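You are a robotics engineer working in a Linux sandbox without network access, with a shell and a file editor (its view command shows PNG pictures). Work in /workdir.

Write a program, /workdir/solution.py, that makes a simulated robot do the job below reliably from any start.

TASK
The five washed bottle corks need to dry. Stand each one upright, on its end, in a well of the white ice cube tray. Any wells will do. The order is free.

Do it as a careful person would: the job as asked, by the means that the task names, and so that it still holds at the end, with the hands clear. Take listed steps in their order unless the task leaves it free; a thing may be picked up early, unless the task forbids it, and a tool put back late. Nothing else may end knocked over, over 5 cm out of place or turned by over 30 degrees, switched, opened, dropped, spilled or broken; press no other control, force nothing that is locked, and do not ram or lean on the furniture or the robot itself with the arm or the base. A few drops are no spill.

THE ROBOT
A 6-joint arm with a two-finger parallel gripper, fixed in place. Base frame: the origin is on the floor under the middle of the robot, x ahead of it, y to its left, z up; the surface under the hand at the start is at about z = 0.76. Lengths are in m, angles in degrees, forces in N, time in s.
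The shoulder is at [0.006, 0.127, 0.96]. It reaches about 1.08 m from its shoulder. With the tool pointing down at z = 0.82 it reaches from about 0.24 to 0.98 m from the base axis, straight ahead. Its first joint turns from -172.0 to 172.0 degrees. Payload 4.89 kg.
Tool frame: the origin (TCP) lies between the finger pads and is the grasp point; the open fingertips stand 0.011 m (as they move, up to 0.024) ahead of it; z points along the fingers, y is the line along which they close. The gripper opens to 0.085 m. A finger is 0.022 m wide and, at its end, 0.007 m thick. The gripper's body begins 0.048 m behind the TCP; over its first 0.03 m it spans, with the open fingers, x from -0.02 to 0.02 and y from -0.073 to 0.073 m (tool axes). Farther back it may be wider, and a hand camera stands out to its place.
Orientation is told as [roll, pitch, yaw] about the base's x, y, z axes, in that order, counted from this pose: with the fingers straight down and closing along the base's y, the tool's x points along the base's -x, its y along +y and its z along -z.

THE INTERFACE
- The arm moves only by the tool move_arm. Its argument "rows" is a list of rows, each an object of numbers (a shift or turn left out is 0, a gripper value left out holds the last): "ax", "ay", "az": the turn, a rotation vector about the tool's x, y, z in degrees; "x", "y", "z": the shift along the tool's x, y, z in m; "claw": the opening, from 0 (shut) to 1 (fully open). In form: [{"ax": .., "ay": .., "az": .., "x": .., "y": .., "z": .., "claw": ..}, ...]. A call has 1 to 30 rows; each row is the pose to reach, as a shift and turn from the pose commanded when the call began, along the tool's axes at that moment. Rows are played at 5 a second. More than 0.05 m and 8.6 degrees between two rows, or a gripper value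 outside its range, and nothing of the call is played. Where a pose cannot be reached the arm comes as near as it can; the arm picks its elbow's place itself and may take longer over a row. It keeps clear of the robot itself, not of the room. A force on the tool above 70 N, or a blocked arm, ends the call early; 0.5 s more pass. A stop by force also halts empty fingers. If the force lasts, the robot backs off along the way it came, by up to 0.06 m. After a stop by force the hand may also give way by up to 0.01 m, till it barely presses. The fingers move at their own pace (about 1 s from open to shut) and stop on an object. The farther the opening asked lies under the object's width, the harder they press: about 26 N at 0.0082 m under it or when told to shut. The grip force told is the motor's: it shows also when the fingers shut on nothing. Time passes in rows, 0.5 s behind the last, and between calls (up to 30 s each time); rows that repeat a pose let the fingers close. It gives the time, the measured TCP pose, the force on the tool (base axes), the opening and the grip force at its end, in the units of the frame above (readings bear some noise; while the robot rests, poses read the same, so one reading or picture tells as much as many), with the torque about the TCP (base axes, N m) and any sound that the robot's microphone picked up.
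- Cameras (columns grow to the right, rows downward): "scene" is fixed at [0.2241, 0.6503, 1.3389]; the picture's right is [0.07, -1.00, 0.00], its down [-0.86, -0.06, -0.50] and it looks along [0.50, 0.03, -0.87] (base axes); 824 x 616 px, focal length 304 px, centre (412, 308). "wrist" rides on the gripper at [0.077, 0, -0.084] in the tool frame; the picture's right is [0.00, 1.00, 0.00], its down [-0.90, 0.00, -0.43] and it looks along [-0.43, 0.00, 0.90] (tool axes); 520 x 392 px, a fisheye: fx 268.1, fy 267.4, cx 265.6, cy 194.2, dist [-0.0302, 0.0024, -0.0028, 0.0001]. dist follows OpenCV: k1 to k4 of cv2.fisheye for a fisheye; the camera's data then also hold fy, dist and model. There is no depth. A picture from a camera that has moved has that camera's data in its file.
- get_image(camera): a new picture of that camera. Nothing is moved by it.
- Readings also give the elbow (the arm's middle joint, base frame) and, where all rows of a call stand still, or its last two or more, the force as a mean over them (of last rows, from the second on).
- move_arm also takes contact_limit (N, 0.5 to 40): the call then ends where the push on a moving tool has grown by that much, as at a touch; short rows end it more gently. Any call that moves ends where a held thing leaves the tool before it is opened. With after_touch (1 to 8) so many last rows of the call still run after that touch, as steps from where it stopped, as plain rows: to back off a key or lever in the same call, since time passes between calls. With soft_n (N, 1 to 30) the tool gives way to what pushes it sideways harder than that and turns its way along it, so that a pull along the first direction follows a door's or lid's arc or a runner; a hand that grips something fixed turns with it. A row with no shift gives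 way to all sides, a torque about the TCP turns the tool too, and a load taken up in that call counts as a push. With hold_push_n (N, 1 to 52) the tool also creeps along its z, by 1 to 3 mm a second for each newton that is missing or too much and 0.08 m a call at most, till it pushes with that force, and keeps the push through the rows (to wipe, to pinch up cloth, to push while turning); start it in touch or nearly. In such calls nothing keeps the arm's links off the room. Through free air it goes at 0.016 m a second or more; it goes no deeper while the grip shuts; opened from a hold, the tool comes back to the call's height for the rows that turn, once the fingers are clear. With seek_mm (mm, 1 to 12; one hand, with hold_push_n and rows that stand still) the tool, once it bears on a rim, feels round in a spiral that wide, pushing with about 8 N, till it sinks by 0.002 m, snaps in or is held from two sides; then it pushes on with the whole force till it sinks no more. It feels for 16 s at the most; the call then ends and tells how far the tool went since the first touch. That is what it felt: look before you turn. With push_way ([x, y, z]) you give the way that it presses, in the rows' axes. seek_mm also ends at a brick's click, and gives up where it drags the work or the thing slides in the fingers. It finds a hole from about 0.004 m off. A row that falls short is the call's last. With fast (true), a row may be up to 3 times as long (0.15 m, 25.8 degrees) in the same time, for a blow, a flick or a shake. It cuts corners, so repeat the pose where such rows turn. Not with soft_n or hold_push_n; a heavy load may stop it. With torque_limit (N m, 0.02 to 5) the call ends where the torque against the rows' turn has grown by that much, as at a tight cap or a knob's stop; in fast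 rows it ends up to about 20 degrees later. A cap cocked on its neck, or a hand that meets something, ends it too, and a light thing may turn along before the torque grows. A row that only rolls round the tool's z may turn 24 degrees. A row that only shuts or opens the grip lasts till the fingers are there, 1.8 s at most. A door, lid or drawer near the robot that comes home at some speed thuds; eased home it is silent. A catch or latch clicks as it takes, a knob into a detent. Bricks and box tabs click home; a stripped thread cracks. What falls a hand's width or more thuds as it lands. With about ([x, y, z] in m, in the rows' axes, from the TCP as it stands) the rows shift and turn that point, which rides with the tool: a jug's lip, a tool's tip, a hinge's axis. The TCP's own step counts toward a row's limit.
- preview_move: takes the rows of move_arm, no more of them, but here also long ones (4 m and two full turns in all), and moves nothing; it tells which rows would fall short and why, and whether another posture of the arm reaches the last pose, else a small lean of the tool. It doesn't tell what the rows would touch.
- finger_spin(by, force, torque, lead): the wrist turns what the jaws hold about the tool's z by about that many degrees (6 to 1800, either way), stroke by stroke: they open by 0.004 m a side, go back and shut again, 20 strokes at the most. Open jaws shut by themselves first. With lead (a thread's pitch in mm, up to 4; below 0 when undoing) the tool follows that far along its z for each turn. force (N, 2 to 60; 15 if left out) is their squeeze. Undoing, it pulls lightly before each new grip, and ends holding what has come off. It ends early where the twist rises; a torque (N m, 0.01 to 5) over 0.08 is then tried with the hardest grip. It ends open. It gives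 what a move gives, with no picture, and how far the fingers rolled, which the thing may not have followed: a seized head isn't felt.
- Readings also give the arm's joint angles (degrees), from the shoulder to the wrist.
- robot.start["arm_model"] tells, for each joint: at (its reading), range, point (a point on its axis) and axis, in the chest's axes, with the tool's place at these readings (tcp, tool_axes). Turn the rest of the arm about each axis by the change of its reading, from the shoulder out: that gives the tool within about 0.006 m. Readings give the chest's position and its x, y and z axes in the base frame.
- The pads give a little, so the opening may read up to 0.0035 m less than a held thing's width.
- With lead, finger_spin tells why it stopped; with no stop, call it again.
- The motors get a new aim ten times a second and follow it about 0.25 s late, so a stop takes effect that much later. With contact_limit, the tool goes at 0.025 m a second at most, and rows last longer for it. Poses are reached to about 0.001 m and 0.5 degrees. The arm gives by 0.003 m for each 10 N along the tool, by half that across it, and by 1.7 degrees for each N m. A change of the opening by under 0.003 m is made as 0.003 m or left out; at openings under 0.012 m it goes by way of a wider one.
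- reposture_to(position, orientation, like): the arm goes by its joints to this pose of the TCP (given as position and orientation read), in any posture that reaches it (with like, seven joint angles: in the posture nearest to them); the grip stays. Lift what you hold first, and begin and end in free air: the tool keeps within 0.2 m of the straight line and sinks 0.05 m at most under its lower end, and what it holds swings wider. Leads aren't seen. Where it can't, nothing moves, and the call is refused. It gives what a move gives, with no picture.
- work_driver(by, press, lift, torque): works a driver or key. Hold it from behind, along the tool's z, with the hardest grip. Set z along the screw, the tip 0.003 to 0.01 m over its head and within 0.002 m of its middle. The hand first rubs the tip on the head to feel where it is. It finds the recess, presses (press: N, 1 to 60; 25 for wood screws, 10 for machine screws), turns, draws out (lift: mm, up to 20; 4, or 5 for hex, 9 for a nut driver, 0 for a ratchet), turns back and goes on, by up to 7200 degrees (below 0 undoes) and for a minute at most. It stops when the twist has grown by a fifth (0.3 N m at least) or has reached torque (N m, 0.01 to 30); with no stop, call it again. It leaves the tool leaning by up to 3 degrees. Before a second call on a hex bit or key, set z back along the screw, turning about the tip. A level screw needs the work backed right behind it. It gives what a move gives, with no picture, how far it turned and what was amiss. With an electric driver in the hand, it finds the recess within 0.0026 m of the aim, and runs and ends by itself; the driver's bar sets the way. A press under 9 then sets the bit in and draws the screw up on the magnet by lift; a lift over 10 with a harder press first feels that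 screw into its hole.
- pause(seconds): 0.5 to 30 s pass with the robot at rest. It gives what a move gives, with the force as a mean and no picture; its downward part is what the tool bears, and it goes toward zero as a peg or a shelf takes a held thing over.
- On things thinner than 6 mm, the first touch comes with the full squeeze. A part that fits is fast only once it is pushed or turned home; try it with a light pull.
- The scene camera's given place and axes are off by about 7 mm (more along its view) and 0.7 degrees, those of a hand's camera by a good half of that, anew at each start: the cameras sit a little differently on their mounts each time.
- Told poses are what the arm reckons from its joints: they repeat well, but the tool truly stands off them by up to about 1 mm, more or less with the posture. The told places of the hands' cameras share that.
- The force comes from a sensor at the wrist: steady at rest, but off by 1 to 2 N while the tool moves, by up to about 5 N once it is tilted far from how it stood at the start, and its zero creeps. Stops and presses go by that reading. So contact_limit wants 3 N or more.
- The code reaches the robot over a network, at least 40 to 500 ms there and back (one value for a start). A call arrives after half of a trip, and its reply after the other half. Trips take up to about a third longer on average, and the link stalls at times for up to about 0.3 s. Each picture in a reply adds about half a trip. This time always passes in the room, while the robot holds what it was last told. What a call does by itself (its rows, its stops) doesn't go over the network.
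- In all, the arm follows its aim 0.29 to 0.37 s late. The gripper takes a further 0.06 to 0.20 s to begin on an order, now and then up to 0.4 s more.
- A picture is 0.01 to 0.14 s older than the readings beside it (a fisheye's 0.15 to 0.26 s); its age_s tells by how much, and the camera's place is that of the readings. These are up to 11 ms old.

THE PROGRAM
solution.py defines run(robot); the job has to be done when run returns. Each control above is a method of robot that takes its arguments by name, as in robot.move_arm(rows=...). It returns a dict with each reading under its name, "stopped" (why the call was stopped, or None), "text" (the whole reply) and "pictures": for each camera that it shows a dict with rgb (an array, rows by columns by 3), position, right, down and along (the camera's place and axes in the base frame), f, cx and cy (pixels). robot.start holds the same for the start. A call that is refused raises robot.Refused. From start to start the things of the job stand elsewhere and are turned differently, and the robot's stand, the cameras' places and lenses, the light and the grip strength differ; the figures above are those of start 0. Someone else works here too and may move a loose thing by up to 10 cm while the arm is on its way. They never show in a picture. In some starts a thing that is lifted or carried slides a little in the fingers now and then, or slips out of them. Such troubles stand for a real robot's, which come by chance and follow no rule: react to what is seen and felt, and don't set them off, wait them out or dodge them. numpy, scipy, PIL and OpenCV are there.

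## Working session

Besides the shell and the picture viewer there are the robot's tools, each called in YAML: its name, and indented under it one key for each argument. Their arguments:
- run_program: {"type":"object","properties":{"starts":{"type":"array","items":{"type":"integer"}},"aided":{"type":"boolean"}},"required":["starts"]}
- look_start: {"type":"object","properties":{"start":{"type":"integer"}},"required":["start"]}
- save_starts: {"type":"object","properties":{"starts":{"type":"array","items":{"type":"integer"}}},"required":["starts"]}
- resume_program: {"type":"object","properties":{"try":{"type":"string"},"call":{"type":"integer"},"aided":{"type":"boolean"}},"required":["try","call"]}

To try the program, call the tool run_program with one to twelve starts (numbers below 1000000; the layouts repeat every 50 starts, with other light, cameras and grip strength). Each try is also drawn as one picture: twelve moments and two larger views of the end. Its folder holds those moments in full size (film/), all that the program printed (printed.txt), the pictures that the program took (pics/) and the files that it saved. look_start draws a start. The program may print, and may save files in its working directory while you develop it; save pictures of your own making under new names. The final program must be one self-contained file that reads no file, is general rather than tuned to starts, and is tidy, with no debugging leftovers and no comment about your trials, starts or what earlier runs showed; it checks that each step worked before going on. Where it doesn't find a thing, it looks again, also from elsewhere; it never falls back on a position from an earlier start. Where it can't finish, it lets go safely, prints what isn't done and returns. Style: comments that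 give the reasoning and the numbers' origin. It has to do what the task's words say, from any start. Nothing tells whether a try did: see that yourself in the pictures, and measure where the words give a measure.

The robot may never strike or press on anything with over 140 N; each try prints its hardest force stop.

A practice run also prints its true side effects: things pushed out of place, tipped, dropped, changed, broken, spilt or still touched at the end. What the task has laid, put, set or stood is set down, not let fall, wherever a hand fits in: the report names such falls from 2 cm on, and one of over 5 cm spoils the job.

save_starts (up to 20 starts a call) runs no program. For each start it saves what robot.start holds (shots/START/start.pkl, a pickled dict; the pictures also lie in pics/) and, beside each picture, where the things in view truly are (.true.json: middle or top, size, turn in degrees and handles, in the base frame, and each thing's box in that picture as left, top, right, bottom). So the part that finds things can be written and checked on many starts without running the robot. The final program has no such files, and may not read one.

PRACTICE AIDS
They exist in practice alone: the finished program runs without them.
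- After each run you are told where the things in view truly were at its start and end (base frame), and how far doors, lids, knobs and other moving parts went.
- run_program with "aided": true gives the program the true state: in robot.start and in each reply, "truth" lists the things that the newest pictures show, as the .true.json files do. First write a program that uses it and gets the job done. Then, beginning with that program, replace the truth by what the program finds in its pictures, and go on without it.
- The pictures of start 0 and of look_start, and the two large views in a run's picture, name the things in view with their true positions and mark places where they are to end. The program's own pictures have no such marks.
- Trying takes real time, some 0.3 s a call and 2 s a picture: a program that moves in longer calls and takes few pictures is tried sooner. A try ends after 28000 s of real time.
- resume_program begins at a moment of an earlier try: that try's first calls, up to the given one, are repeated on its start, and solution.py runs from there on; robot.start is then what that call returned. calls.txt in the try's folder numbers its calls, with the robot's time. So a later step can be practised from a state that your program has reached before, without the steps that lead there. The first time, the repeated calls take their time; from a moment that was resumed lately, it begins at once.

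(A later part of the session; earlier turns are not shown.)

```bash
cd /workdir && ls && wc -l main.py && sed -n 1,330p main.py
```

```text
__pycache__
aided.py
chk.py
data.py
devtail.py
exp1.py
exp2.py
exp3.py
exp4.py
geo0.py
hook_drop.py
hook_edge.py
hook_ends.py
hook_lay.py
main.py
mk.sh
mont.py
my
p1.py
pics
runpics.py
runs
shots
solution.py
start0
t1.py
t2.py
t3.py
t4.py
tr.sh
tr2.sh
trace.txt
u1.py
u2.py
u3.py
u4.py
u5.py
u6.py
u7.py
u8.py
u9.py
v1.py
v10.py
v2.py
v3.py
v4.py
v5.py
v6.py
v7.py
v8.py
v9.py
vis.py
w1.py
1269 main.py
"""Stand five bottle corks upright in the wells of an ice cube tray.

The tray's grid of wells serves as a target to calibrate the hand camera.  Corks are found by
matching the outline of a cylinder to the edges in the pictures, since their colour is too near
that of wood.  Each is taken by its top centimetre, so that the fingers stay above the tray's rim,
and is lowered until it is felt to stand on the floor of a well.

Lengths are in metres; the hand's angles are in degrees, those of the image geometry in radians.
"""
from collections import namedtuple
from contextlib import suppress
from itertools import product

import cv2
import numpy as np
from scipy.ndimage import maximum_filter
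from scipy.optimize import least_squares
from scipy.spatial.transform import Rotation

# ---- The things, by their measured sizes ----------------------------------------------------------
UP = np.array([0.0, 0.0, 1.0])
TABLE = 0.76
CORKS = 5
CORK_R, CORK_H = 0.0109, 0.040
RIM, WELL_FLOOR = TABLE + 0.032, TABLE + 0.004
TRAY_HALF = np.array([0.135, 0.0525])
WELL_HALF = np.array([0.0141, 0.0187])  # of a well's mouth, along and across the tray
PITCH = 0.0351
WELLS = np.array([(PITCH * i, 0.0222 * j) for i in range(-3, 4) for j in (-1, 1)])

# ---- The hand -------------------------------------------------------------------------------------
J1_AXIS = np.array([0.06, 0.0])  # where the first joint's axis stands, from the arm model
FINGER_TIP, FINGER_HALF, FINGER_THICK = 0.024, 0.011, 0.007  # tips: ahead of the TCP when near shut
WIDE = 0.085
APPROACH, RELEASE = 0.018, 0.011  # opening beyond a cork's width: to get round it, and to let it go
GRIP_DEPTH = 0.0105  # a cork stands 12 mm proud of the rim; this leaves the fingers 1.5 mm above it
CARRY = TABLE + 0.049  # foot of a carried cork: just above standing ones, so that a slip falls little
LOOK_HEIGHT = 0.99  # TCP height for searching: above tableware and chair backs

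# How well an outline has to match (1 is perfect).  Corks reach 0.65 to 0.9, wood grain about 0.4.
HINT, MATCH = 0.48, 0.55
TRAY_MATCH = 0.28  # the tray reaches 0.5 in glare and 0.9 otherwise, other things under 0.2
ALIKE = 0.007  # two pictures of one end of a cork in the same light mostly differ by less
BROWNER = 0.13  # in log(red / blue): a cork exceeds the typical well by 0.2 or more, an empty well by under 0.1

Pose = namedtuple("Pose", "point yaw lean")  # the TCP; a lean above 0 puts the camera on top
Cork = namedtuple("Cork", "middle axis freedom score")
Portrait = namedtuple("Portrait", "cork looks")  # a cork as it stood; looks: the hand's poses, with their views
# What can vary in a cork's pose: x, y, z and its axis sideways and up.
STANDING, LYING, ANYHOW = np.array([[1, 1, 0, 0, 0], [1, 1, 0, 1, 0], [1, 1, 1, 1, 1]])


class Setback(Exception):
    """A step did not work out; the job goes on from a fresh look."""


class FellShort(Setback):
    """The arm could not get to where it was sent."""


def unit(v):
    return v / (np.linalg.norm(v, axis=-1, keepdims=True) + 1e-12)


def wrap(angle, period=360):
    return (angle + period / 2) % period - period / 2


def apart(a, b):
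    """Distance seen from above."""
    return np.linalg.norm(a[..., :2] - b[..., :2], axis=-1)


def count_near(points, point, reach):
    return sum(apart(other, point) < reach for other in points)


def at_height(point, z):
    return np.array([point[0], point[1], z])


def climb(score, start, spread, count=300, rounds=6):
    """Maximise a score by trying random points in a shrinking box round the best one so far."""
    rng = np.random.default_rng(0)
    best = np.array(start, float)
    for box in np.outer(0.55 ** np.arange(rounds), spread):
        tries = np.vstack([best, best + box * rng.uniform(-1, 1, (count, len(best)))])
        best = tries[score(tries).argmax()]
    return best


# ---- Pictures -------------------------------------------------------------------------------------
def sample(image, px):
    """Bilinear look-up of any array of pixels (cv2.remap wants them as a picture of limited size)."""
    flat = px.reshape(-1, 2).astype(np.float32)
    padded = np.pad(flat, ((0, 1024 - len(flat) % 1024), (0, 0))).reshape(-1, 1024, 2)
    values = cv2.remap(image, padded, None, cv2.INTER_LINEAR).reshape((-1,) + image.shape[2:])
    return values[:len(flat)].reshape(px.shape[:-1] + image.shape[2:])


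class View:
    """A picture with its camera.  The mount corrects the told camera: a shift and a turn in its axes."""

    def __init__(self, picture, mount=np.zeros(6)):
        self.picture = picture
        self.fisheye = picture.get("model") == "fisheye"
        self.focal = np.array([picture["f"], picture.get("fy", picture["f"])])
        self.centre = np.array([picture["cx"], picture["cy"]])
        self.remount(mount)
        # In logarithms, edges and tints are the same in light and in shade.
        red, green, self.blue = np.log(np.moveaxis(picture["rgb"], 2, 0).astype(np.float32) + 10)
        light = cv2.GaussianBlur((red + green + self.blue) / 3, (0, 0), 0.8)
        tints = cv2.GaussianBlur(np.dstack([red - green, green - self.blue]), (0, 0), 1.2)
        self.warmth = tints.sum(2)
        self.unburnt = cv2.dilate((picture["rgb"].min(2) < 243).astype(np.float32), np.ones((3, 3)))
        # Edge directions as doubled angles, of length 1 where the slope is well over the grain's.
        gy, gx = np.gradient(np.dstack([light, 2 * tints]), axis=(0, 1))
        xx, xy, yy = (gx * gx).sum(2), (gx * gy).sum(2), (gy * gy).sum(2)
        self.edges = np.dstack([xx - yy, 2 * xy]) / (xx + yy + 0.02 ** 2)[..., None]
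        # White stands out from wood most in blue, which is also the last colour to burn out.
        self.slope = np.dstack(np.gradient(cv2.GaussianBlur(self.blue, (0, 0), 0.8))[::-1])

    def remount(self, mount):
        told = np.array([self.picture[k] for k in ("right", "down", "along")])
        self.mount = mount
        self.origin = np.array(self.picture["position"]) + mount[:3] @ told
        self.axes = Rotation.from_rotvec(mount[3:]).as_matrix() @ told

    def _distortion(self, angle):
        return np.polyval([*self.picture["dist"][::-1], 1], np.minimum(angle * angle, 2))

    def project(self, points):
        q = (points - self.origin) @ self.axes.T
        if self.fisheye:
            r = np.hypot(q[..., 0], q[..., 1]) + 1e-9
            angle = np.arctan2(r, q[..., 2])
            scale = angle * self._distortion(angle) / r
        else:
            scale = 1 / np.maximum(q[..., 2], 1e-3)
        return self.centre + self.focal * q[..., :2] * scale[..., None]

    def on_plane(self, px, z):
        """Where the pixels' rays meet the level z."""
        q = (px - self.centre) / self.focal
        ray = np.concatenate([q, np.ones_like(q[..., :1])], -1)
        if self.fisheye:
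            angle = r = np.linalg.norm(q, axis=-1, keepdims=True) + 1e-9
            for _ in range(4):
                angle = r / self._distortion(angle)
            ray = np.concatenate([q / r * np.sin(angle), np.cos(angle)], -1) @ self.axes
        else:
            ray = ray @ self.axes
        return self.origin + ray * (z - self.origin[2]) / np.minimum(ray[..., 2:], -1e-3)

    def seen_at(self, points, z):
        """Where the lines of sight to the points cross the level z."""
        return self.origin + (points - self.origin) * (z - self.origin[2]) / (points[..., 2:] - self.origin[2])

    def shows(self, points):
        """Whether the points are well inside the picture and, in the hand camera's, above the fingers."""
        col, row = np.moveaxis(self.project(points), -1, 0)
        rows, cols = self.blue.shape
        if self.fisheye:
            return (row > 15) & (row < self.centre[1] + 20) & (abs(col - self.centre[0]) < 0.37 * cols)
        return (row > 5) & (row < rows - 5) & (col > 5) & (col < cols - 5)

    def trace(self, points, tangents):
        """The pixels of points on a curve, and the curve's normals in the picture."""
        px = self.project(points)
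        along = unit(self.project(points + 1e-3 * tangents) - px)
        return px, np.stack([along[..., 1], -along[..., 0]], -1)


# ---- Seeing the tray ------------------------------------------------------------------------------
def rectangle(centre, half, counts, sense):
    """Points with tangents round a rectangle, short of its rounded corners."""
    along_x, along_y = (np.linspace(-1, 1, 2 * n + 1)[1::2] * (h - 0.003) for n, h in zip(counts, half))
    rows = [(t, s * half[1], s * sense, 0) for s in (-1, 1) for t in along_x]
    rows += [(s * half[0], t, 0, -s * sense) for s in (-1, 1) for t in along_y]
    return np.array(rows) + [*centre, 0, 0]


# All edges of the rim, each running with the white on its left.
RIM_EDGES = np.vstack([rectangle(well, WELL_HALF, (3, 4), 1) for well in WELLS]
                      + [rectangle((0, 0), TRAY_HALF, (18, 5), -1)])
# How far the hand camera may sit off its told place and axes, and how far once it is calibrated.
LOOSE_MOUNT = np.array([0.005, 0.005, 0.008, 0.01, 0.01, 0.01])
KNOWN_MOUNT = LOOSE_MOUNT / 100


class Tray(namedtuple("Tray", "x y turn")):
    @property
    def middle(self):
        return np.array([self.x, self.y, RIM])

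    @property
    def axes(self):
        c, s = np.cos(self.turn), np.sin(self.turn)
        return np.array([[c, s, 0], [-s, c, 0]])

    def place(self, local, z):
        return np.array([self.x, self.y, z]) + local @ self.axes

    def local(self, points):
        return (points - self.middle) @ self.axes.T

    def gap(self, points):
        """How far outside the outline the points are, seen from above."""
        return (abs(self.local(points)) - TRAY_HALF).max(-1)

    def covers(self, points, margin=0.0):
        return self.gap(points) < margin

    def turned_like(self, other):
        """The same tray, turned end for end if that numbers its wells like the other's."""
        return self._replace(turn=other.turn + wrap(self.turn - other.turn, np.pi))

    def in_step_with(self, other):
        """The same pattern, moved by whole wells so as to come nearest to the other."""
        steps = round(self.local(other.middle)[0] / PITCH)
        x, y, _ = self.place(np.array([steps * PITCH, 0]), RIM)
        return Tray(x, y, self.turn).turned_like(other)

    def outline(self):
        return self.place(RIM_EDGES[:, :2], RIM), RIM_EDGES[:, 2:] @ self.axes


def search_tray(view, centre, half, cell):
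    """The best match (score, tray) of the rim's pattern within half of centre, on a plan of the view."""
    margin = int(0.15 / cell)
    steps = cell * np.arange(-int(half / cell) - margin, int(half / cell) + margin + 1)
    xs, ys = np.meshgrid(centre[0] + steps, centre[1] + steps)
    plan = sample(view.blue, view.project(np.dstack([xs, ys, np.full_like(xs, RIM)])))
    slope = np.dstack(np.gradient(cv2.GaussianBlur(plan, (0, 0), 0.8))[::-1])
    slope /= np.sqrt((slope ** 2).sum(2, keepdims=True) + 0.03 ** 2)
    matches = []
    for turn in np.radians(np.arange(0, 180, 3)):
        points, tangents = Tray(0, 0, turn).outline()
        cells = np.rint(points[:, :2] / cell).astype(int) + margin
        pattern = np.zeros((2 * margin + 1, 2 * margin + 1, 2), np.float32)
        np.add.at(pattern, (cells[:, 1], cells[:, 0]), np.c_[-tangents[:, 1], tangents[:, 0]] / len(points))
        _, score, _, (i, j) = cv2.minMaxLoc(cv2.matchTemplate(slope, pattern, cv2.TM_CCORR))
        matches.append((score, Tray(xs[0, i + margin], ys[j + margin, 0], turn)))
    return max(matches)


def rim_edges(view, tray, reach):
    """Which of the rim's points have an edge within reach pixels; these edges' pixels and normals."""
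    px, normals = view.trace(*tray.outline())
    offsets = np.arange(-reach, reach + 0.01, 0.25)
    slope = (sample(view.slope, px[:, None] + offsets[:, None] * normals[:, None]) * normals[:, None]).sum(-1)
    at, peak = offsets[slope.argmax(1)], slope.max(1)
    weight = np.clip(slope - 0.6 * peak[:, None], 0, None) * (abs(offsets - at[:, None]) < 2)
    shift = (weight * offsets).sum(1) / (weight.sum(1) + 1e-9)
    found = (peak > 0.015) & (abs(at) < reach)
    return found, (px + shift[:, None] * normals)[found], normals[found]


def adjust(views, edges, tray, looseness):
    """Fit the tray, and the mount that the views have in common, to the edges found in them."""
    mount = views[0].mount

    def misfit(x):
        points, _ = Tray(*x[:3]).outline()
        parts = [(x[3:9] - mount) / looseness, x[9:]]  # x[9]: how far white blooms into the dark
        for view, (found, px, normals) in zip(views, edges):
            view.remount(x[3:9])
            parts.append(((view.project(points[found]) - px) * normals).sum(1) - x[9])
        return np.concatenate(parts)

    x = least_squares(misfit, np.r_[tray, mount, 0], loss="soft_l1", f_scale=0.5, x_scale=[0.001] * 9 + [1]).x
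    for view in views:
        view.remount(x[3:9])
    return Tray(*x[:3])


def lock_tray(view, tray, looseness):
    """Draw a roughly placed tray onto its edges."""
    for reach in (6, 4, 2.5, 2.5):
        tray = adjust([view], [rim_edges(view, tray, reach)], tray, looseness)
    return tray


def rim_matches(view, tray):
    """How well each point of the rim matches the view, leaving out what is hidden or burnt out to white."""
    points, tangents = tray.outline()
    px, normals = view.trace(points, tangents)
    slope = sample(view.slope, px)
    match = (slope * normals).sum(1) / np.sqrt((slope ** 2).sum(1) + 0.015 ** 2)
    return match[view.shows(points) & (sample(view.unburnt, px) > 0.5)]


def tray_score(view, tray):
    matches = rim_matches(view, tray)
    return matches.sum() / max(len(matches), len(RIM_EDGES) / 3)


# ---- Seeing corks ---------------------------------------------------------------------------------
# A cylinder's outline, by angle from the side facing the eye and by height: the near end's whole
# circle (16 points), the visible arc of the far end (6) and both flanks (8).
_ANGLE = np.r_[np.arange(16) * np.pi / 8, np.linspace(-1.1, 1.1, 6), np.repeat([-np.pi / 2, np.pi / 2], 4)]
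_HEIGHT = np.r_[np.full(16, 0.5), np.full(6, -0.5), np.tile([-0.35, -0.12, 0.12, 0.35], 2)]
CORK_POINTS = np.c_[CORK_R * np.cos(_ANGLE), CORK_R * np.sin(_ANGLE), CORK_H * _HEIGHT]
_ON_END = abs(_HEIGHT) == 0.5
CORK_TANGENTS = np.where(_ON_END[:, None], np.c_[-np.sin(_ANGLE), np.cos(_ANGLE), 0 * _ANGLE], UP)


def cork_score(view, middle, axis, tray=None):
    """How well corks in these poses match the view; with a tray, by what its rim leaves visible."""
    sight = view.origin - middle
    axis = axis * np.where((sight * axis).sum(-1, keepdims=True) < 0, -1, 1)
    side = unit(np.cross(axis, sight))
    frame = np.stack([np.cross(side, axis), side, axis], -2)
    points = middle[..., None, :] + CORK_POINTS @ frame
    px, n = view.trace(points, CORK_TANGENTS @ frame)
    # 1 where an edge runs along the outline, -1 across it, 0 where there is none.
    edge = sample(view.edges, px)
    support = edge[..., 0] * (n[..., 0] ** 2 - n[..., 1] ** 2) + edge[..., 1] * 2 * n[..., 0] * n[..., 1]
    # A lying cork's flanks weigh as much as its ends, so that parallel grain adds up to nothing.
    weight = np.where(_ON_END, 1, 22 / 8 - 14 / 8 * axis[..., 2:] ** 2)
    least = 0.7 * weight.sum(-1)  # a mere scrap of outline proves little
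    weight = weight * sample(view.unburnt, px)
    if tray is not None and tray.covers(middle, 0.04).any():
        well = WELLS[np.linalg.norm(tray.local(middle)[..., None, :] - WELLS, axis=-1).argmin(-1)][..., None, :]
        above, inside, crossing = points[..., 2] > RIM, tray.covers(middle)[..., None], view.seen_at(points, RIM)
        through_mouth = (abs(tray.local(crossing) - well) < WELL_HALF).all(-1)
        visible = above | np.where(inside, through_mouth, ~tray.covers(crossing, 0.001))
        in_wall = inside & ~above & (abs(tray.local(points) - well) > WELL_HALF + 0.002).any(-1)
        support, weight, least = np.where(in_wall, -1, support), np.where(in_wall, 1, weight * visible), 0.75 * least
    return (support * weight).sum(-1) / np.maximum(weight.sum(-1), least)
```

```bash
cd /workdir && sed -n 330,760p main.py
```

```text
    return (support * weight).sum(-1) / np.maximum(weight.sum(-1), least)


def refit(views, cork, reach, swing=0.2, tray=None, count=300):
    """The pose near a cork's that matches all the views best; its score is that of the worst view."""
    sideways = unit(np.cross(cork.axis, UP + [1e-6, 0, 0]))
    swings = np.array([sideways, np.cross(sideways, cork.axis)])

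    def scores(x):
        return [cork_score(view, x[..., :3], unit(cork.axis + x[..., 3:] @ swings), tray) for view in views]

    x = climb(lambda x: sum(scores(x)), np.r_[cork.middle, 0, 0], cork.freedom * ([reach] * 3 + [swing] * 2), count)
    return Cork(x[:3], unit(cork.axis + x[3:] @ swings), cork.freedom, min(scores(x)))


def search_corks(view, tray, freedom):
    """All that look like standing, or lying, corks on the table beside the tray; the best first."""
    if freedom is STANDING:
        z, axes = TABLE + CORK_H / 2, [UP]
    else:
        z, axes = TABLE + CORK_R, [np.array([np.cos(a), np.sin(a), 0]) for a in np.arange(12) * np.pi / 12]
    rows, cols = view.blue.shape
    points = view.on_plane(np.stack(np.meshgrid(np.arange(0.0, cols, 2), np.arange(0.0, rows, 2)), -1), z)
    radius = apart(points, J1_AXIS)
    wanted = view.shows(points) & (radius > 0.22) & (radius < 1.15)
    wanted &= ~tray.covers(points, 0.003)
    beside = tray.covers(points, 0.04)
    scores = np.zeros((len(axes),) + wanted.shape)
    for score, axis in zip(scores, axes):
        score[wanted & ~beside] = cork_score(view, points[wanted & ~beside], axis)
        score[wanted & beside] = cork_score(view, points[wanted & beside], axis, tray)
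    top = scores.max(0)
    found = []
    for i, j in np.argwhere((top == maximum_filter(top, 7)) & (top > 0.7 * HINT)):
        pixel = np.linalg.norm(points[i, j] - view.origin) / view.focal[0]
        cork = Cork(points[i, j], axes[scores[:, i, j].argmax()], freedom, 0)
        found.append(refit([view], cork, 2 * pixel, tray=tray, count=25))
    return distinct([cork for cork in found if cork.score > HINT])


def top_of(cork):
    return cork.middle + np.copysign(CORK_H / 2, cork.axis[2]) * cork.axis


def tilt_of(cork):
    return np.degrees(np.arccos(min(1, abs(cork.axis[2]))))


def lies(cork):
    return tilt_of(cork) > 75


def end_for_end(cork):
    return cork._replace(axis=-cork.axis)


def change_of_top(before, after):
    """By how much (in logarithms) a standing cork's top is lighter in one (view, cork) than in another."""
    disc = np.mgrid[-1:1:21j, -1:1:21j].reshape(2, -1).T
    disc = np.pad(disc[np.linalg.norm(disc, axis=1) < 1], ((0, 0), (0, 1)))
    tops, tables = [], []
    for view, cork in (before, after):
        rgb = view.picture["rgb"].astype(np.float32)
        tops.append(sample(rgb, view.project(top_of(cork) + 0.75 * CORK_R * disc)))
        tables.append(sample(rgb, view.project(at_height(before[1].middle, TABLE) + 0.08 * disc)))
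    # The table round it tells how the exposure has changed.  Colours that are burnt out tell nothing.
    exposure = np.log((tables[1] + 3) / (tables[0] + 3))[np.maximum(*tables) < 245]
    telling = (np.maximum(*tops) < 250).mean(0) > 0.8
    if not (exposure.size and telling.any()):
        return 0.0
    return np.log(tops[1][:, telling].sum() / tops[0][:, telling].sum()) - np.median(exposure)


def believable(cork, views, tray, lenience):
    """Grain, shadows and edges mimic a lying cork up to a mean score of 0.66, a leaning one up to 0.75."""
    if cork.freedom is STANDING:
        return cork.score > MATCH - lenience
    if cork.freedom is ANYHOW:
        return cork.score > MATCH + 0.23 - lenience and tilt_of(cork) < 65
    corners = cork.middle + [a * CORK_H / 2 * cork.axis + b * CORK_R * np.cross(cork.axis, UP) for a in (-1, 1) for b in (-1, 1)]
    mean = np.mean([cork_score(view, cork.middle, cork.axis, tray) for view in views])
    return cork.score > MATCH - lenience and mean > MATCH + 0.12 - lenience and not tray.covers(corners, -0.009).any()


def distinct(corks):
    """Of poses too near each other to be different corks, the best matching; the best first."""
    kept = []
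    for cork in sorted(corks, key=lambda cork: -cork.score):
        if all(apart(cork.middle, other.middle) > 2 * CORK_R for other in kept):
            kept.append(cork)
    return kept


def warmth_of_wells(view, tray):
    """How brown each well looks, and how brown an empty one may: most wells are always empty."""
    mouths = WELLS[:, None] + WELL_HALF * np.mgrid[-0.9:0.9:11j, -0.9:0.9:13j].reshape(2, -1).T
    warmth = np.percentile(sample(view.warmth, view.project(tray.place(mouths, RIM))), 92, axis=1)
    return warmth, np.sort(warmth)[len(WELLS) // 2]


def brown_wells(view, tray):
    warmth, usual = warmth_of_wells(view, tray)
    return np.flatnonzero(warmth > usual + BROWNER).tolist()


def warmth_of_cork(view, middle, axis):
    line = middle[..., None, :] + np.linspace(-0.4, 0.4, 7)[:, None] * CORK_H * axis[..., None, :]
    return np.sort(sample(view.warmth, view.project(line)))[..., -3]


def standing_in_well(views, tray, well):
    """The best match of an upright cork in the well; the well's floor leaves it 3 mm of play."""
    return refit(views, Cork(tray.place(WELLS[well], WELL_FLOOR + CORK_H / 2), UP, STANDING, 0), 0.002, tray=tray)


def anyhow_at_well(views, tray, well):
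    """The best match of a cork that leans in the well or rests on the rim round it; None if there is none."""
    rng = np.random.default_rng(0)
    middles = tray.place(WELLS[well], RIM + 0.006) + rng.uniform(-1, 1, (100000, 3)) * [0.022, 0.022, 0.015]
    axes = unit(rng.normal(size=middles.shape) + UP)
    # A well's mouth has much the outline of a lying cork, but not its colour.
    brown = np.all([warmth_of_cork(view, middles, axes) > warmth_of_wells(view, tray)[1] + BROWNER for view in views], 0)
    middles, axes = middles[brown], axes[brown]
    best = np.argsort(-sum(cork_score(view, middles, axes, tray) for view in views))[:20]
    corks = distinct([refit(views, Cork(middles[i], axes[i], ANYHOW, 0), 0.002, tray=tray) for i in best])
    return corks[0] if corks and corks[0].score > MATCH else None


def leaning_on_tray(views, tray, near):
    """The best match, if any, near that point of a cork with its foot on the table and its top on the tray's edge."""
    rng = np.random.default_rng(0)
    axes = unit(rng.normal(size=(30000, 3)) * [1, 1, 0.5] + UP)
    heights = TABLE + CORK_H / 2 * axes[:, 2] + CORK_R * np.hypot(axes[:, 0], axes[:, 1])
    middles = np.c_[near[:2] + rng.uniform(-0.012, 0.012, (len(axes), 2)), heights]
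    gaps = [tray.gap(middles + end * CORK_H / 2 * axes) for end in (-1, 1)]
    leans = (abs(axes[:, 2] - 0.7) < 0.2) & (abs(gaps[1]) < CORK_R + 0.002) & (gaps[0] > gaps[1] + CORK_R)
    middles, axes = middles[leans], axes[leans]
    best = np.argsort(-sum(cork_score(view, middles, axes, tray) for view in views))[:1]
    return [refit(views, Cork(middles[i], axes[i], ANYHOW, 0), 0.001, swing=0.1, tray=tray, count=100) for i in best]


def content_of_well(views, tray, well):
    """The best match of an upright cork in the well, and a cork in another pose if that is likelier."""
    upright = standing_in_well(views, tray, well)
    other = None if upright.score > MATCH + 0.15 else anyhow_at_well(views, tray, well)
    # With three more ways to fit, another pose has to match clearly better to be believed.
    if other and other.score > upright.score + 0.15:
        if tilt_of(other) > 15 or np.linalg.norm(top_of(other) - top_of(upright)) > 0.008:
            return upright, other
    return upright, None


# ---- The arm --------------------------------------------------------------------------------------
def azimuth(way):
    return np.degrees(np.arctan2(way[1], way[0]))


def bearing(point):
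    return azimuth(point[:2] - J1_AXIS)


def heading(angle):
    return np.array([np.cos(np.radians(angle)), np.sin(np.radians(angle)), 0.0])


def tool_axes(yaw, lean):
    """The tool's axes as columns.  The fingers always close along a level line."""
    forth, left = heading(yaw), heading(yaw + 90)
    c, s = np.cos(np.radians(lean)), np.sin(np.radians(lean))
    return np.array([s * UP - c * forth, left, -s * forth - c * UP]).T


def shifted(pose, by):
    return pose._replace(point=pose.point + by)


def raised(pose, by):
    return shifted(pose, by * UP)


def wrist_of(pose):
    return pose.point - 0.242 * tool_axes(pose.yaw, pose.lean)[:, 2]


def posture(pose):
    """The span from shoulder to wrist, and the last joint's angle; the lengths are the arm model's."""
    axes = tool_axes(pose.yaw, pose.lean)
    wrist = wrist_of(pose) - [*J1_AXIS, 0.96]
    first = np.arctan2(wrist[1], wrist[0]) - np.arcsin(min(1, 0.134 / np.hypot(wrist[0], wrist[1])))
    hinge = heading(np.degrees(first) + 90)
    link = unit(np.cross(axes[:, 2], hinge))
    span = np.linalg.norm(wrist - 0.134 * hinge - 0.1 * link)
    return span, np.degrees(np.arctan2(link @ axes[:, 1], -link @ axes[:, 0]))


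def cramped(pose):
    """The arm would meet the robot's body within 0.26 of the first axis; with the wrist at 1.3, within 0.39."""
    wrist = wrist_of(pose)
    return apart(pose.point, J1_AXIS) < 0.29 or apart(wrist, J1_AXIS) < max(0.29, 0.31 + 0.42 * (wrist[2] - 1.06))


def ahead(point):
    """Beside the robot its body is in the arm's way, and from ahead the camera sees that far anyway."""
    return abs(bearing(point)) < 85 and apart(point, J1_AXIS) > 0.29


def reachable(pose):
    """With some room left: the arm is straight at a span of 0.817, the last joint ends at 175."""
    span, roll = posture(pose)
    return span < 0.806 and abs(roll) < 168 and not cramped(pose)


def within_reach(pose):
    """The pose, moved out or in if it is too near the robot or too far from it."""
    outward = 0.001 * heading(bearing(pose.point))
    while cramped(pose):
        pose = shifted(pose, outward)
    while posture(pose)[0] > 0.81 and apart(pose.point, J1_AXIS) > 0.5:
        pose = shifted(pose, -outward)
    return pose


def look_pose(spot, yaw, height):
    """The fingers point at the spot from that height; at a far one they lean out."""
    lean = -np.clip(130 * (apart(spot, J1_AXIS) - 0.8), 0, 35) * np.cos(np.radians(yaw - bearing(spot)))
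    along = tool_axes(yaw, lean)[:, 2]
    pose = within_reach(Pose(spot + along * (height - spot[2]) / along[2], yaw, lean))
    roll = posture(pose)[1]
    return pose._replace(yaw=yaw + roll - np.clip(roll, -165, 165))


class Arm:
    def __init__(self, robot):
        self.robot, self.reading = robot, robot.start
        self.opening = WIDE  # as last ordered

    @property
    def axes(self):
        return Rotation.from_euler("xyz", self.reading["orientation"], degrees=True).as_matrix() @ np.diag([-1, 1, -1])

    @property
    def pose(self):
        _, pitch, yaw = self.reading["orientation"]
        return Pose(np.array(self.reading["position"]), yaw, pitch)

    @property
    def holding(self):
        return self.opening == 0 and self.reading["gripper_width"] > CORK_R

    def _path(self, goal, step):
        """Poses along the straight way to the goal, easing in and out."""
        start = self.pose
        # Of the two ways round, turn the one that keeps the last joint within its range.
        turn = wrap(goal.yaw - start.yaw)
        allowed = wrap(bearing(goal.point) - bearing(start.point)) - posture(goal)[1] + posture(start)[1]
        turn += 360 * round((allowed - turn) / 360)
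        line = np.linspace([*start.point, start.yaw, start.lean], [*goal.point, start.yaw + turn, goal.lean], 61)
        line[:, :3] = [within_reach(Pose(q[:3], *q[3:])).point for q in line]
        change = np.diff(line, axis=0)
        rows = np.maximum(np.linalg.norm(change[:, :3], axis=1) / step, np.linalg.norm(change[:, 3:], axis=1) / 8)
        rows = np.r_[0, np.cumsum(rows + 1e-9)]
        # Easing peaks at 1.5 times the mean pace.  Two more rows let the arm settle for a sharp picture.
        t = np.r_[np.linspace(0, 1, int(1.5 * rows[-1]) + 2)[1:], 1, 1]
        path = np.array([np.interp(t * t * (3 - 2 * t) * rows[-1], rows, column) for column in line.T]).T
        return [(q[:3], tool_axes(*q[3:])) for q in path]

    def move(self, goal, step=0.04, feel=False):
        """Go straight to the goal.  With feel, creep, stop at a touch and tell whether there was one."""
        path = self._path(goal, 0.004 if feel else step)
        options = {"contact_limit": 3} if feel else {}
        point, axes, held = self.pose.point, self.axes, self.holding
        while path:
            part, path = path[:30], path[30:]
            steps = [np.r_[axes.T @ (p - point), Rotation.from_matrix(axes.T @ a).as_rotvec(degrees=True)] for p, a in part]
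            rows = [dict(zip(("x", "y", "z", "ax", "ay", "az"), s.tolist()), claw=self.opening / WIDE) for s in steps]
            self.reading = self.robot.move_arm(rows=rows, **options)
            point, axes = part[-1]
            if held and not self.holding:
                raise Setback("the cork slipped out of the fingers")
            if self.reading["stopped"]:
                if feel:
                    return True
                raise Setback(f"the arm was stopped: {self.reading['stopped']}")
            if not path and np.linalg.norm(self.pose.point - point) > 0.008:
                raise FellShort("the arm fell short of its goal")
        return False

    def travel(self, goal, opening):
        """Go up, across and down.  Tableware is lower than 0.88; below that the fingertips feel their way."""
        height = max(self.pose.point[2], goal.point[2], 0.925)
        if apart(self.pose.point, goal.point) < 0.05 and abs(wrap(goal.yaw - self.pose.yaw)) < 20:
            height = 0
        if self.pose.point[2] < height - 0.01:
            self.move(raised(self.pose, height - self.pose.point[2]))
        self.opening = opening
        if goal.point[2] < height - 0.01:
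            self.move(raised(goal, height - goal.point[2]))
        if self.move(goal, feel=goal.point[2] < 0.89):
            raise Setback("the hand touched something on its way down")

    def grip(self, opening):
        self.opening = opening
        self.reading = self.robot.move_arm(rows=[{"claw": opening / WIDE}] * 2)


# ---- Choosing grips and wells ---------------------------------------------------------------------
Grip = namedtuple("Grip", "hold yaw tilt")  # tilt: of the cork, towards the yaw
Place = namedtuple("Place", "cost foot yaw well")  # well is None for a place on the table


class Hold(namedtuple("Hold", "offset lean lying", defaults=[None])):
    """A cork's middle in the tool frame, and the hand's lean for putting it down.

    The cork then stands, unless lying tells the angle from the hand's yaw to its axis."""

    @property
    def width(self):
        return CORK_H if self.lying in (90, 270) else 2 * CORK_R

    def resting(self, foot, yaw):
        """The held cork, put down on that spot."""
        if self.lying is None:
            return Cork(foot + CORK_H / 2 * UP, UP, STANDING, 1)
        return Cork(foot + CORK_R * UP, heading(yaw + self.lying), LYING, 1)


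def hold_for(lean, tilt, depth):
    """The hold from a grip with that lean, reaching that far below the top of a cork with that tilt."""
    # A leaning finger gets most pad onto a standing cork with its lower corner on the cork's axis.
    standing = np.cos(np.radians(tilt))
    shift = np.clip(lean / 40, -1, 1) * standing
    depth -= FINGER_HALF * abs(np.sin(np.radians(lean))) * (1 - abs(shift)) * standing
    axis = UP @ tool_axes(0, lean - tilt)
    return Hold(np.array([-FINGER_HALF * shift, 0, FINGER_TIP]) - (CORK_H / 2 - depth) * axis, lean - tilt)


def pose_for(hold, middle, yaw, tilt=0):
    """The hand's pose that has the held cork's middle there."""
    return Pose(middle - tool_axes(yaw, hold.lean + tilt) @ hold.offset, yaw, hold.lean + tilt)


def resting_pose(hold, foot, yaw):
    return pose_for(hold, hold.resting(foot, yaw).middle, yaw)


def standing_grips(cork):
    """Yields (cost, hold, tilt, yaws) of the grips from which the cork can be stood on its end.

    A shallow grip is a last resort, for where the tray is in the way."""
    if tilt_of(cork) < 8:
        for lean in (0, 15, 25, 35, 45):  # leaning gains reach
            for cost, depth in ((0, GRIP_DEPTH), (2, 0.006)):
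                yield cost, hold_for(lean, 0, depth), 0, range(0, 360, 10)
        return
    # A fallen cork is turned up by the hand, which can lean from -40 to 50 and stay off the table.
    yaw, tilt = azimuth(cork.axis), np.degrees(np.arccos(cork.axis[2]))
    for (yaw, tilt), lean in product(((yaw, tilt), (yaw + 180, -tilt)), range(-40, 51, 10)):
        if -41 < lean - tilt < 51:
            for depth in (0.016, 0.013, 0.010, 0.008, 0.006, 0.022):
                yield 0.02 / depth + 3 * (depth > CORK_H / 2), hold_for(lean, tilt, depth), tilt, [yaw]


def lying_hold(lying, lean, shift=0, floor=-CORK_R):
    """A hold on a lying cork, with the fingers' lowest corners 2.5 mm above a floor (counted from its axis)."""
    tip = np.array([shift, 0, floor + 0.0025 + FINGER_HALF * abs(np.sin(np.radians(lean)))])
    return Hold([0, 0, FINGER_TIP] - tip @ tool_axes(0, lean), lean, lying)


def lying_grips(cork):
    """The grips, by the flanks or by the ends, that serve to lay a lying cork elsewhere."""
    floor = -CORK_R if cork.freedom is LYING else max(-CORK_R, RIM - cork.middle[2])
    # Of one that is sunk in a well's mouth, the ends alone offer a hold.
    ways = (0, 90, 180, 270) if floor < -0.005 else (90, 270)
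    for lying, lean, shift in product(ways, (0, -20, 20, -40, 45), (0, -0.007, 0.007)):
        yield 100 * abs(shift), lying_hold(lying, lean, shift, floor), 0, [azimuth(cork.axis) - lying]


def tipping_grips():
    """The grips that serve to lay a standing cork down, with its axis then pointing to what was its foot."""
    yield 0, lying_hold(0, -40), 90, range(0, 360, 10)
    yield 0, lying_hold(180, 50), -90, range(0, 360, 10)


def block(x, y, z):
    """Points through a box, a centimetre apart at most."""
    sides = [np.linspace(low, high, int((high - low) / 0.01) + 2) for low, high in (x, y, z)]
    return np.stack(np.meshgrid(*sides), -1).reshape(-1, 3)


FINGER = block((-FINGER_HALF, FINGER_HALF), (0, FINGER_THICK), (-0.014, FINGER_TIP))
BODY = np.vstack([block((-0.02, 0.02), (-0.06, 0.06), (-0.05, -0.02)),  # with the fingers' links
                  block((-0.04, 0.04), (-0.04, 0.04), (-0.10, -0.09)),
                  block((0.06, 0.095), (-0.015, 0.015), (-0.10, -0.07))])  # the camera


def clearance(pose, opening, tray, corks):
    """The least room between the hand and the table, the tray and these corks."""
    finger = FINGER + [0, opening / 2, 0]
    points = pose.point + np.vstack([finger, finger * [1, -1, 1], BODY]) @ tool_axes(pose.yaw, pose.lean).T
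    if points[:, 2].min() < TABLE + 0.001:
        return 0
    points = points[points[:, 2] < TABLE + 0.08]
    room = [np.linalg.norm(np.maximum(abs(tray.local(points[points[:, 2] < RIM + 0.001])) - TRAY_HALF, 0), axis=1)]
    for cork in corks:
        away = points - cork.middle
        along = np.clip(away @ cork.axis, -CORK_H / 2, CORK_H / 2)
        room.append(np.linalg.norm(away - np.outer(along, cork.axis), axis=1) - CORK_R)
    return np.concatenate(room).min(initial=1)


def strain(pose, opening, tray, corks):
    """The cost of working in a pose: for little room and for leaning; infinite where it can't be done."""
    if not (reachable(pose) and reachable(raised(pose, 0.05))):
        return np.inf
    room = clearance(pose, opening, tray, corks)
    if room < 0.002:
        return np.inf
    # A leaning wrist comes low, so it should be on the robot's side, where the way is known to be free.
    astray = max(0, abs(wrap(pose.yaw + 180 * (pose.lean > 0) - bearing(pose.point))) - 50)
    return 4 * max(0, 1 - room / 0.008) ** 2 + abs(pose.lean) / 15 * (1 + astray / 60)


def strain_to_stand(cork, tray, corks):
    """The cost of the easiest grip from which the cork can be stood up."""
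    return min((cost + strain(pose_for(hold, cork.middle, yaw, tilt), hold.width + APPROACH, tray, corks)
                for cost, hold, tilt, yaws in standing_grips(cork) for yaw in yaws), default=np.inf)


def passed_over(start, end, corks):
    """How many of the corks the straight way from start to end leads over."""
    way = np.linspace(start, end, 60)
```

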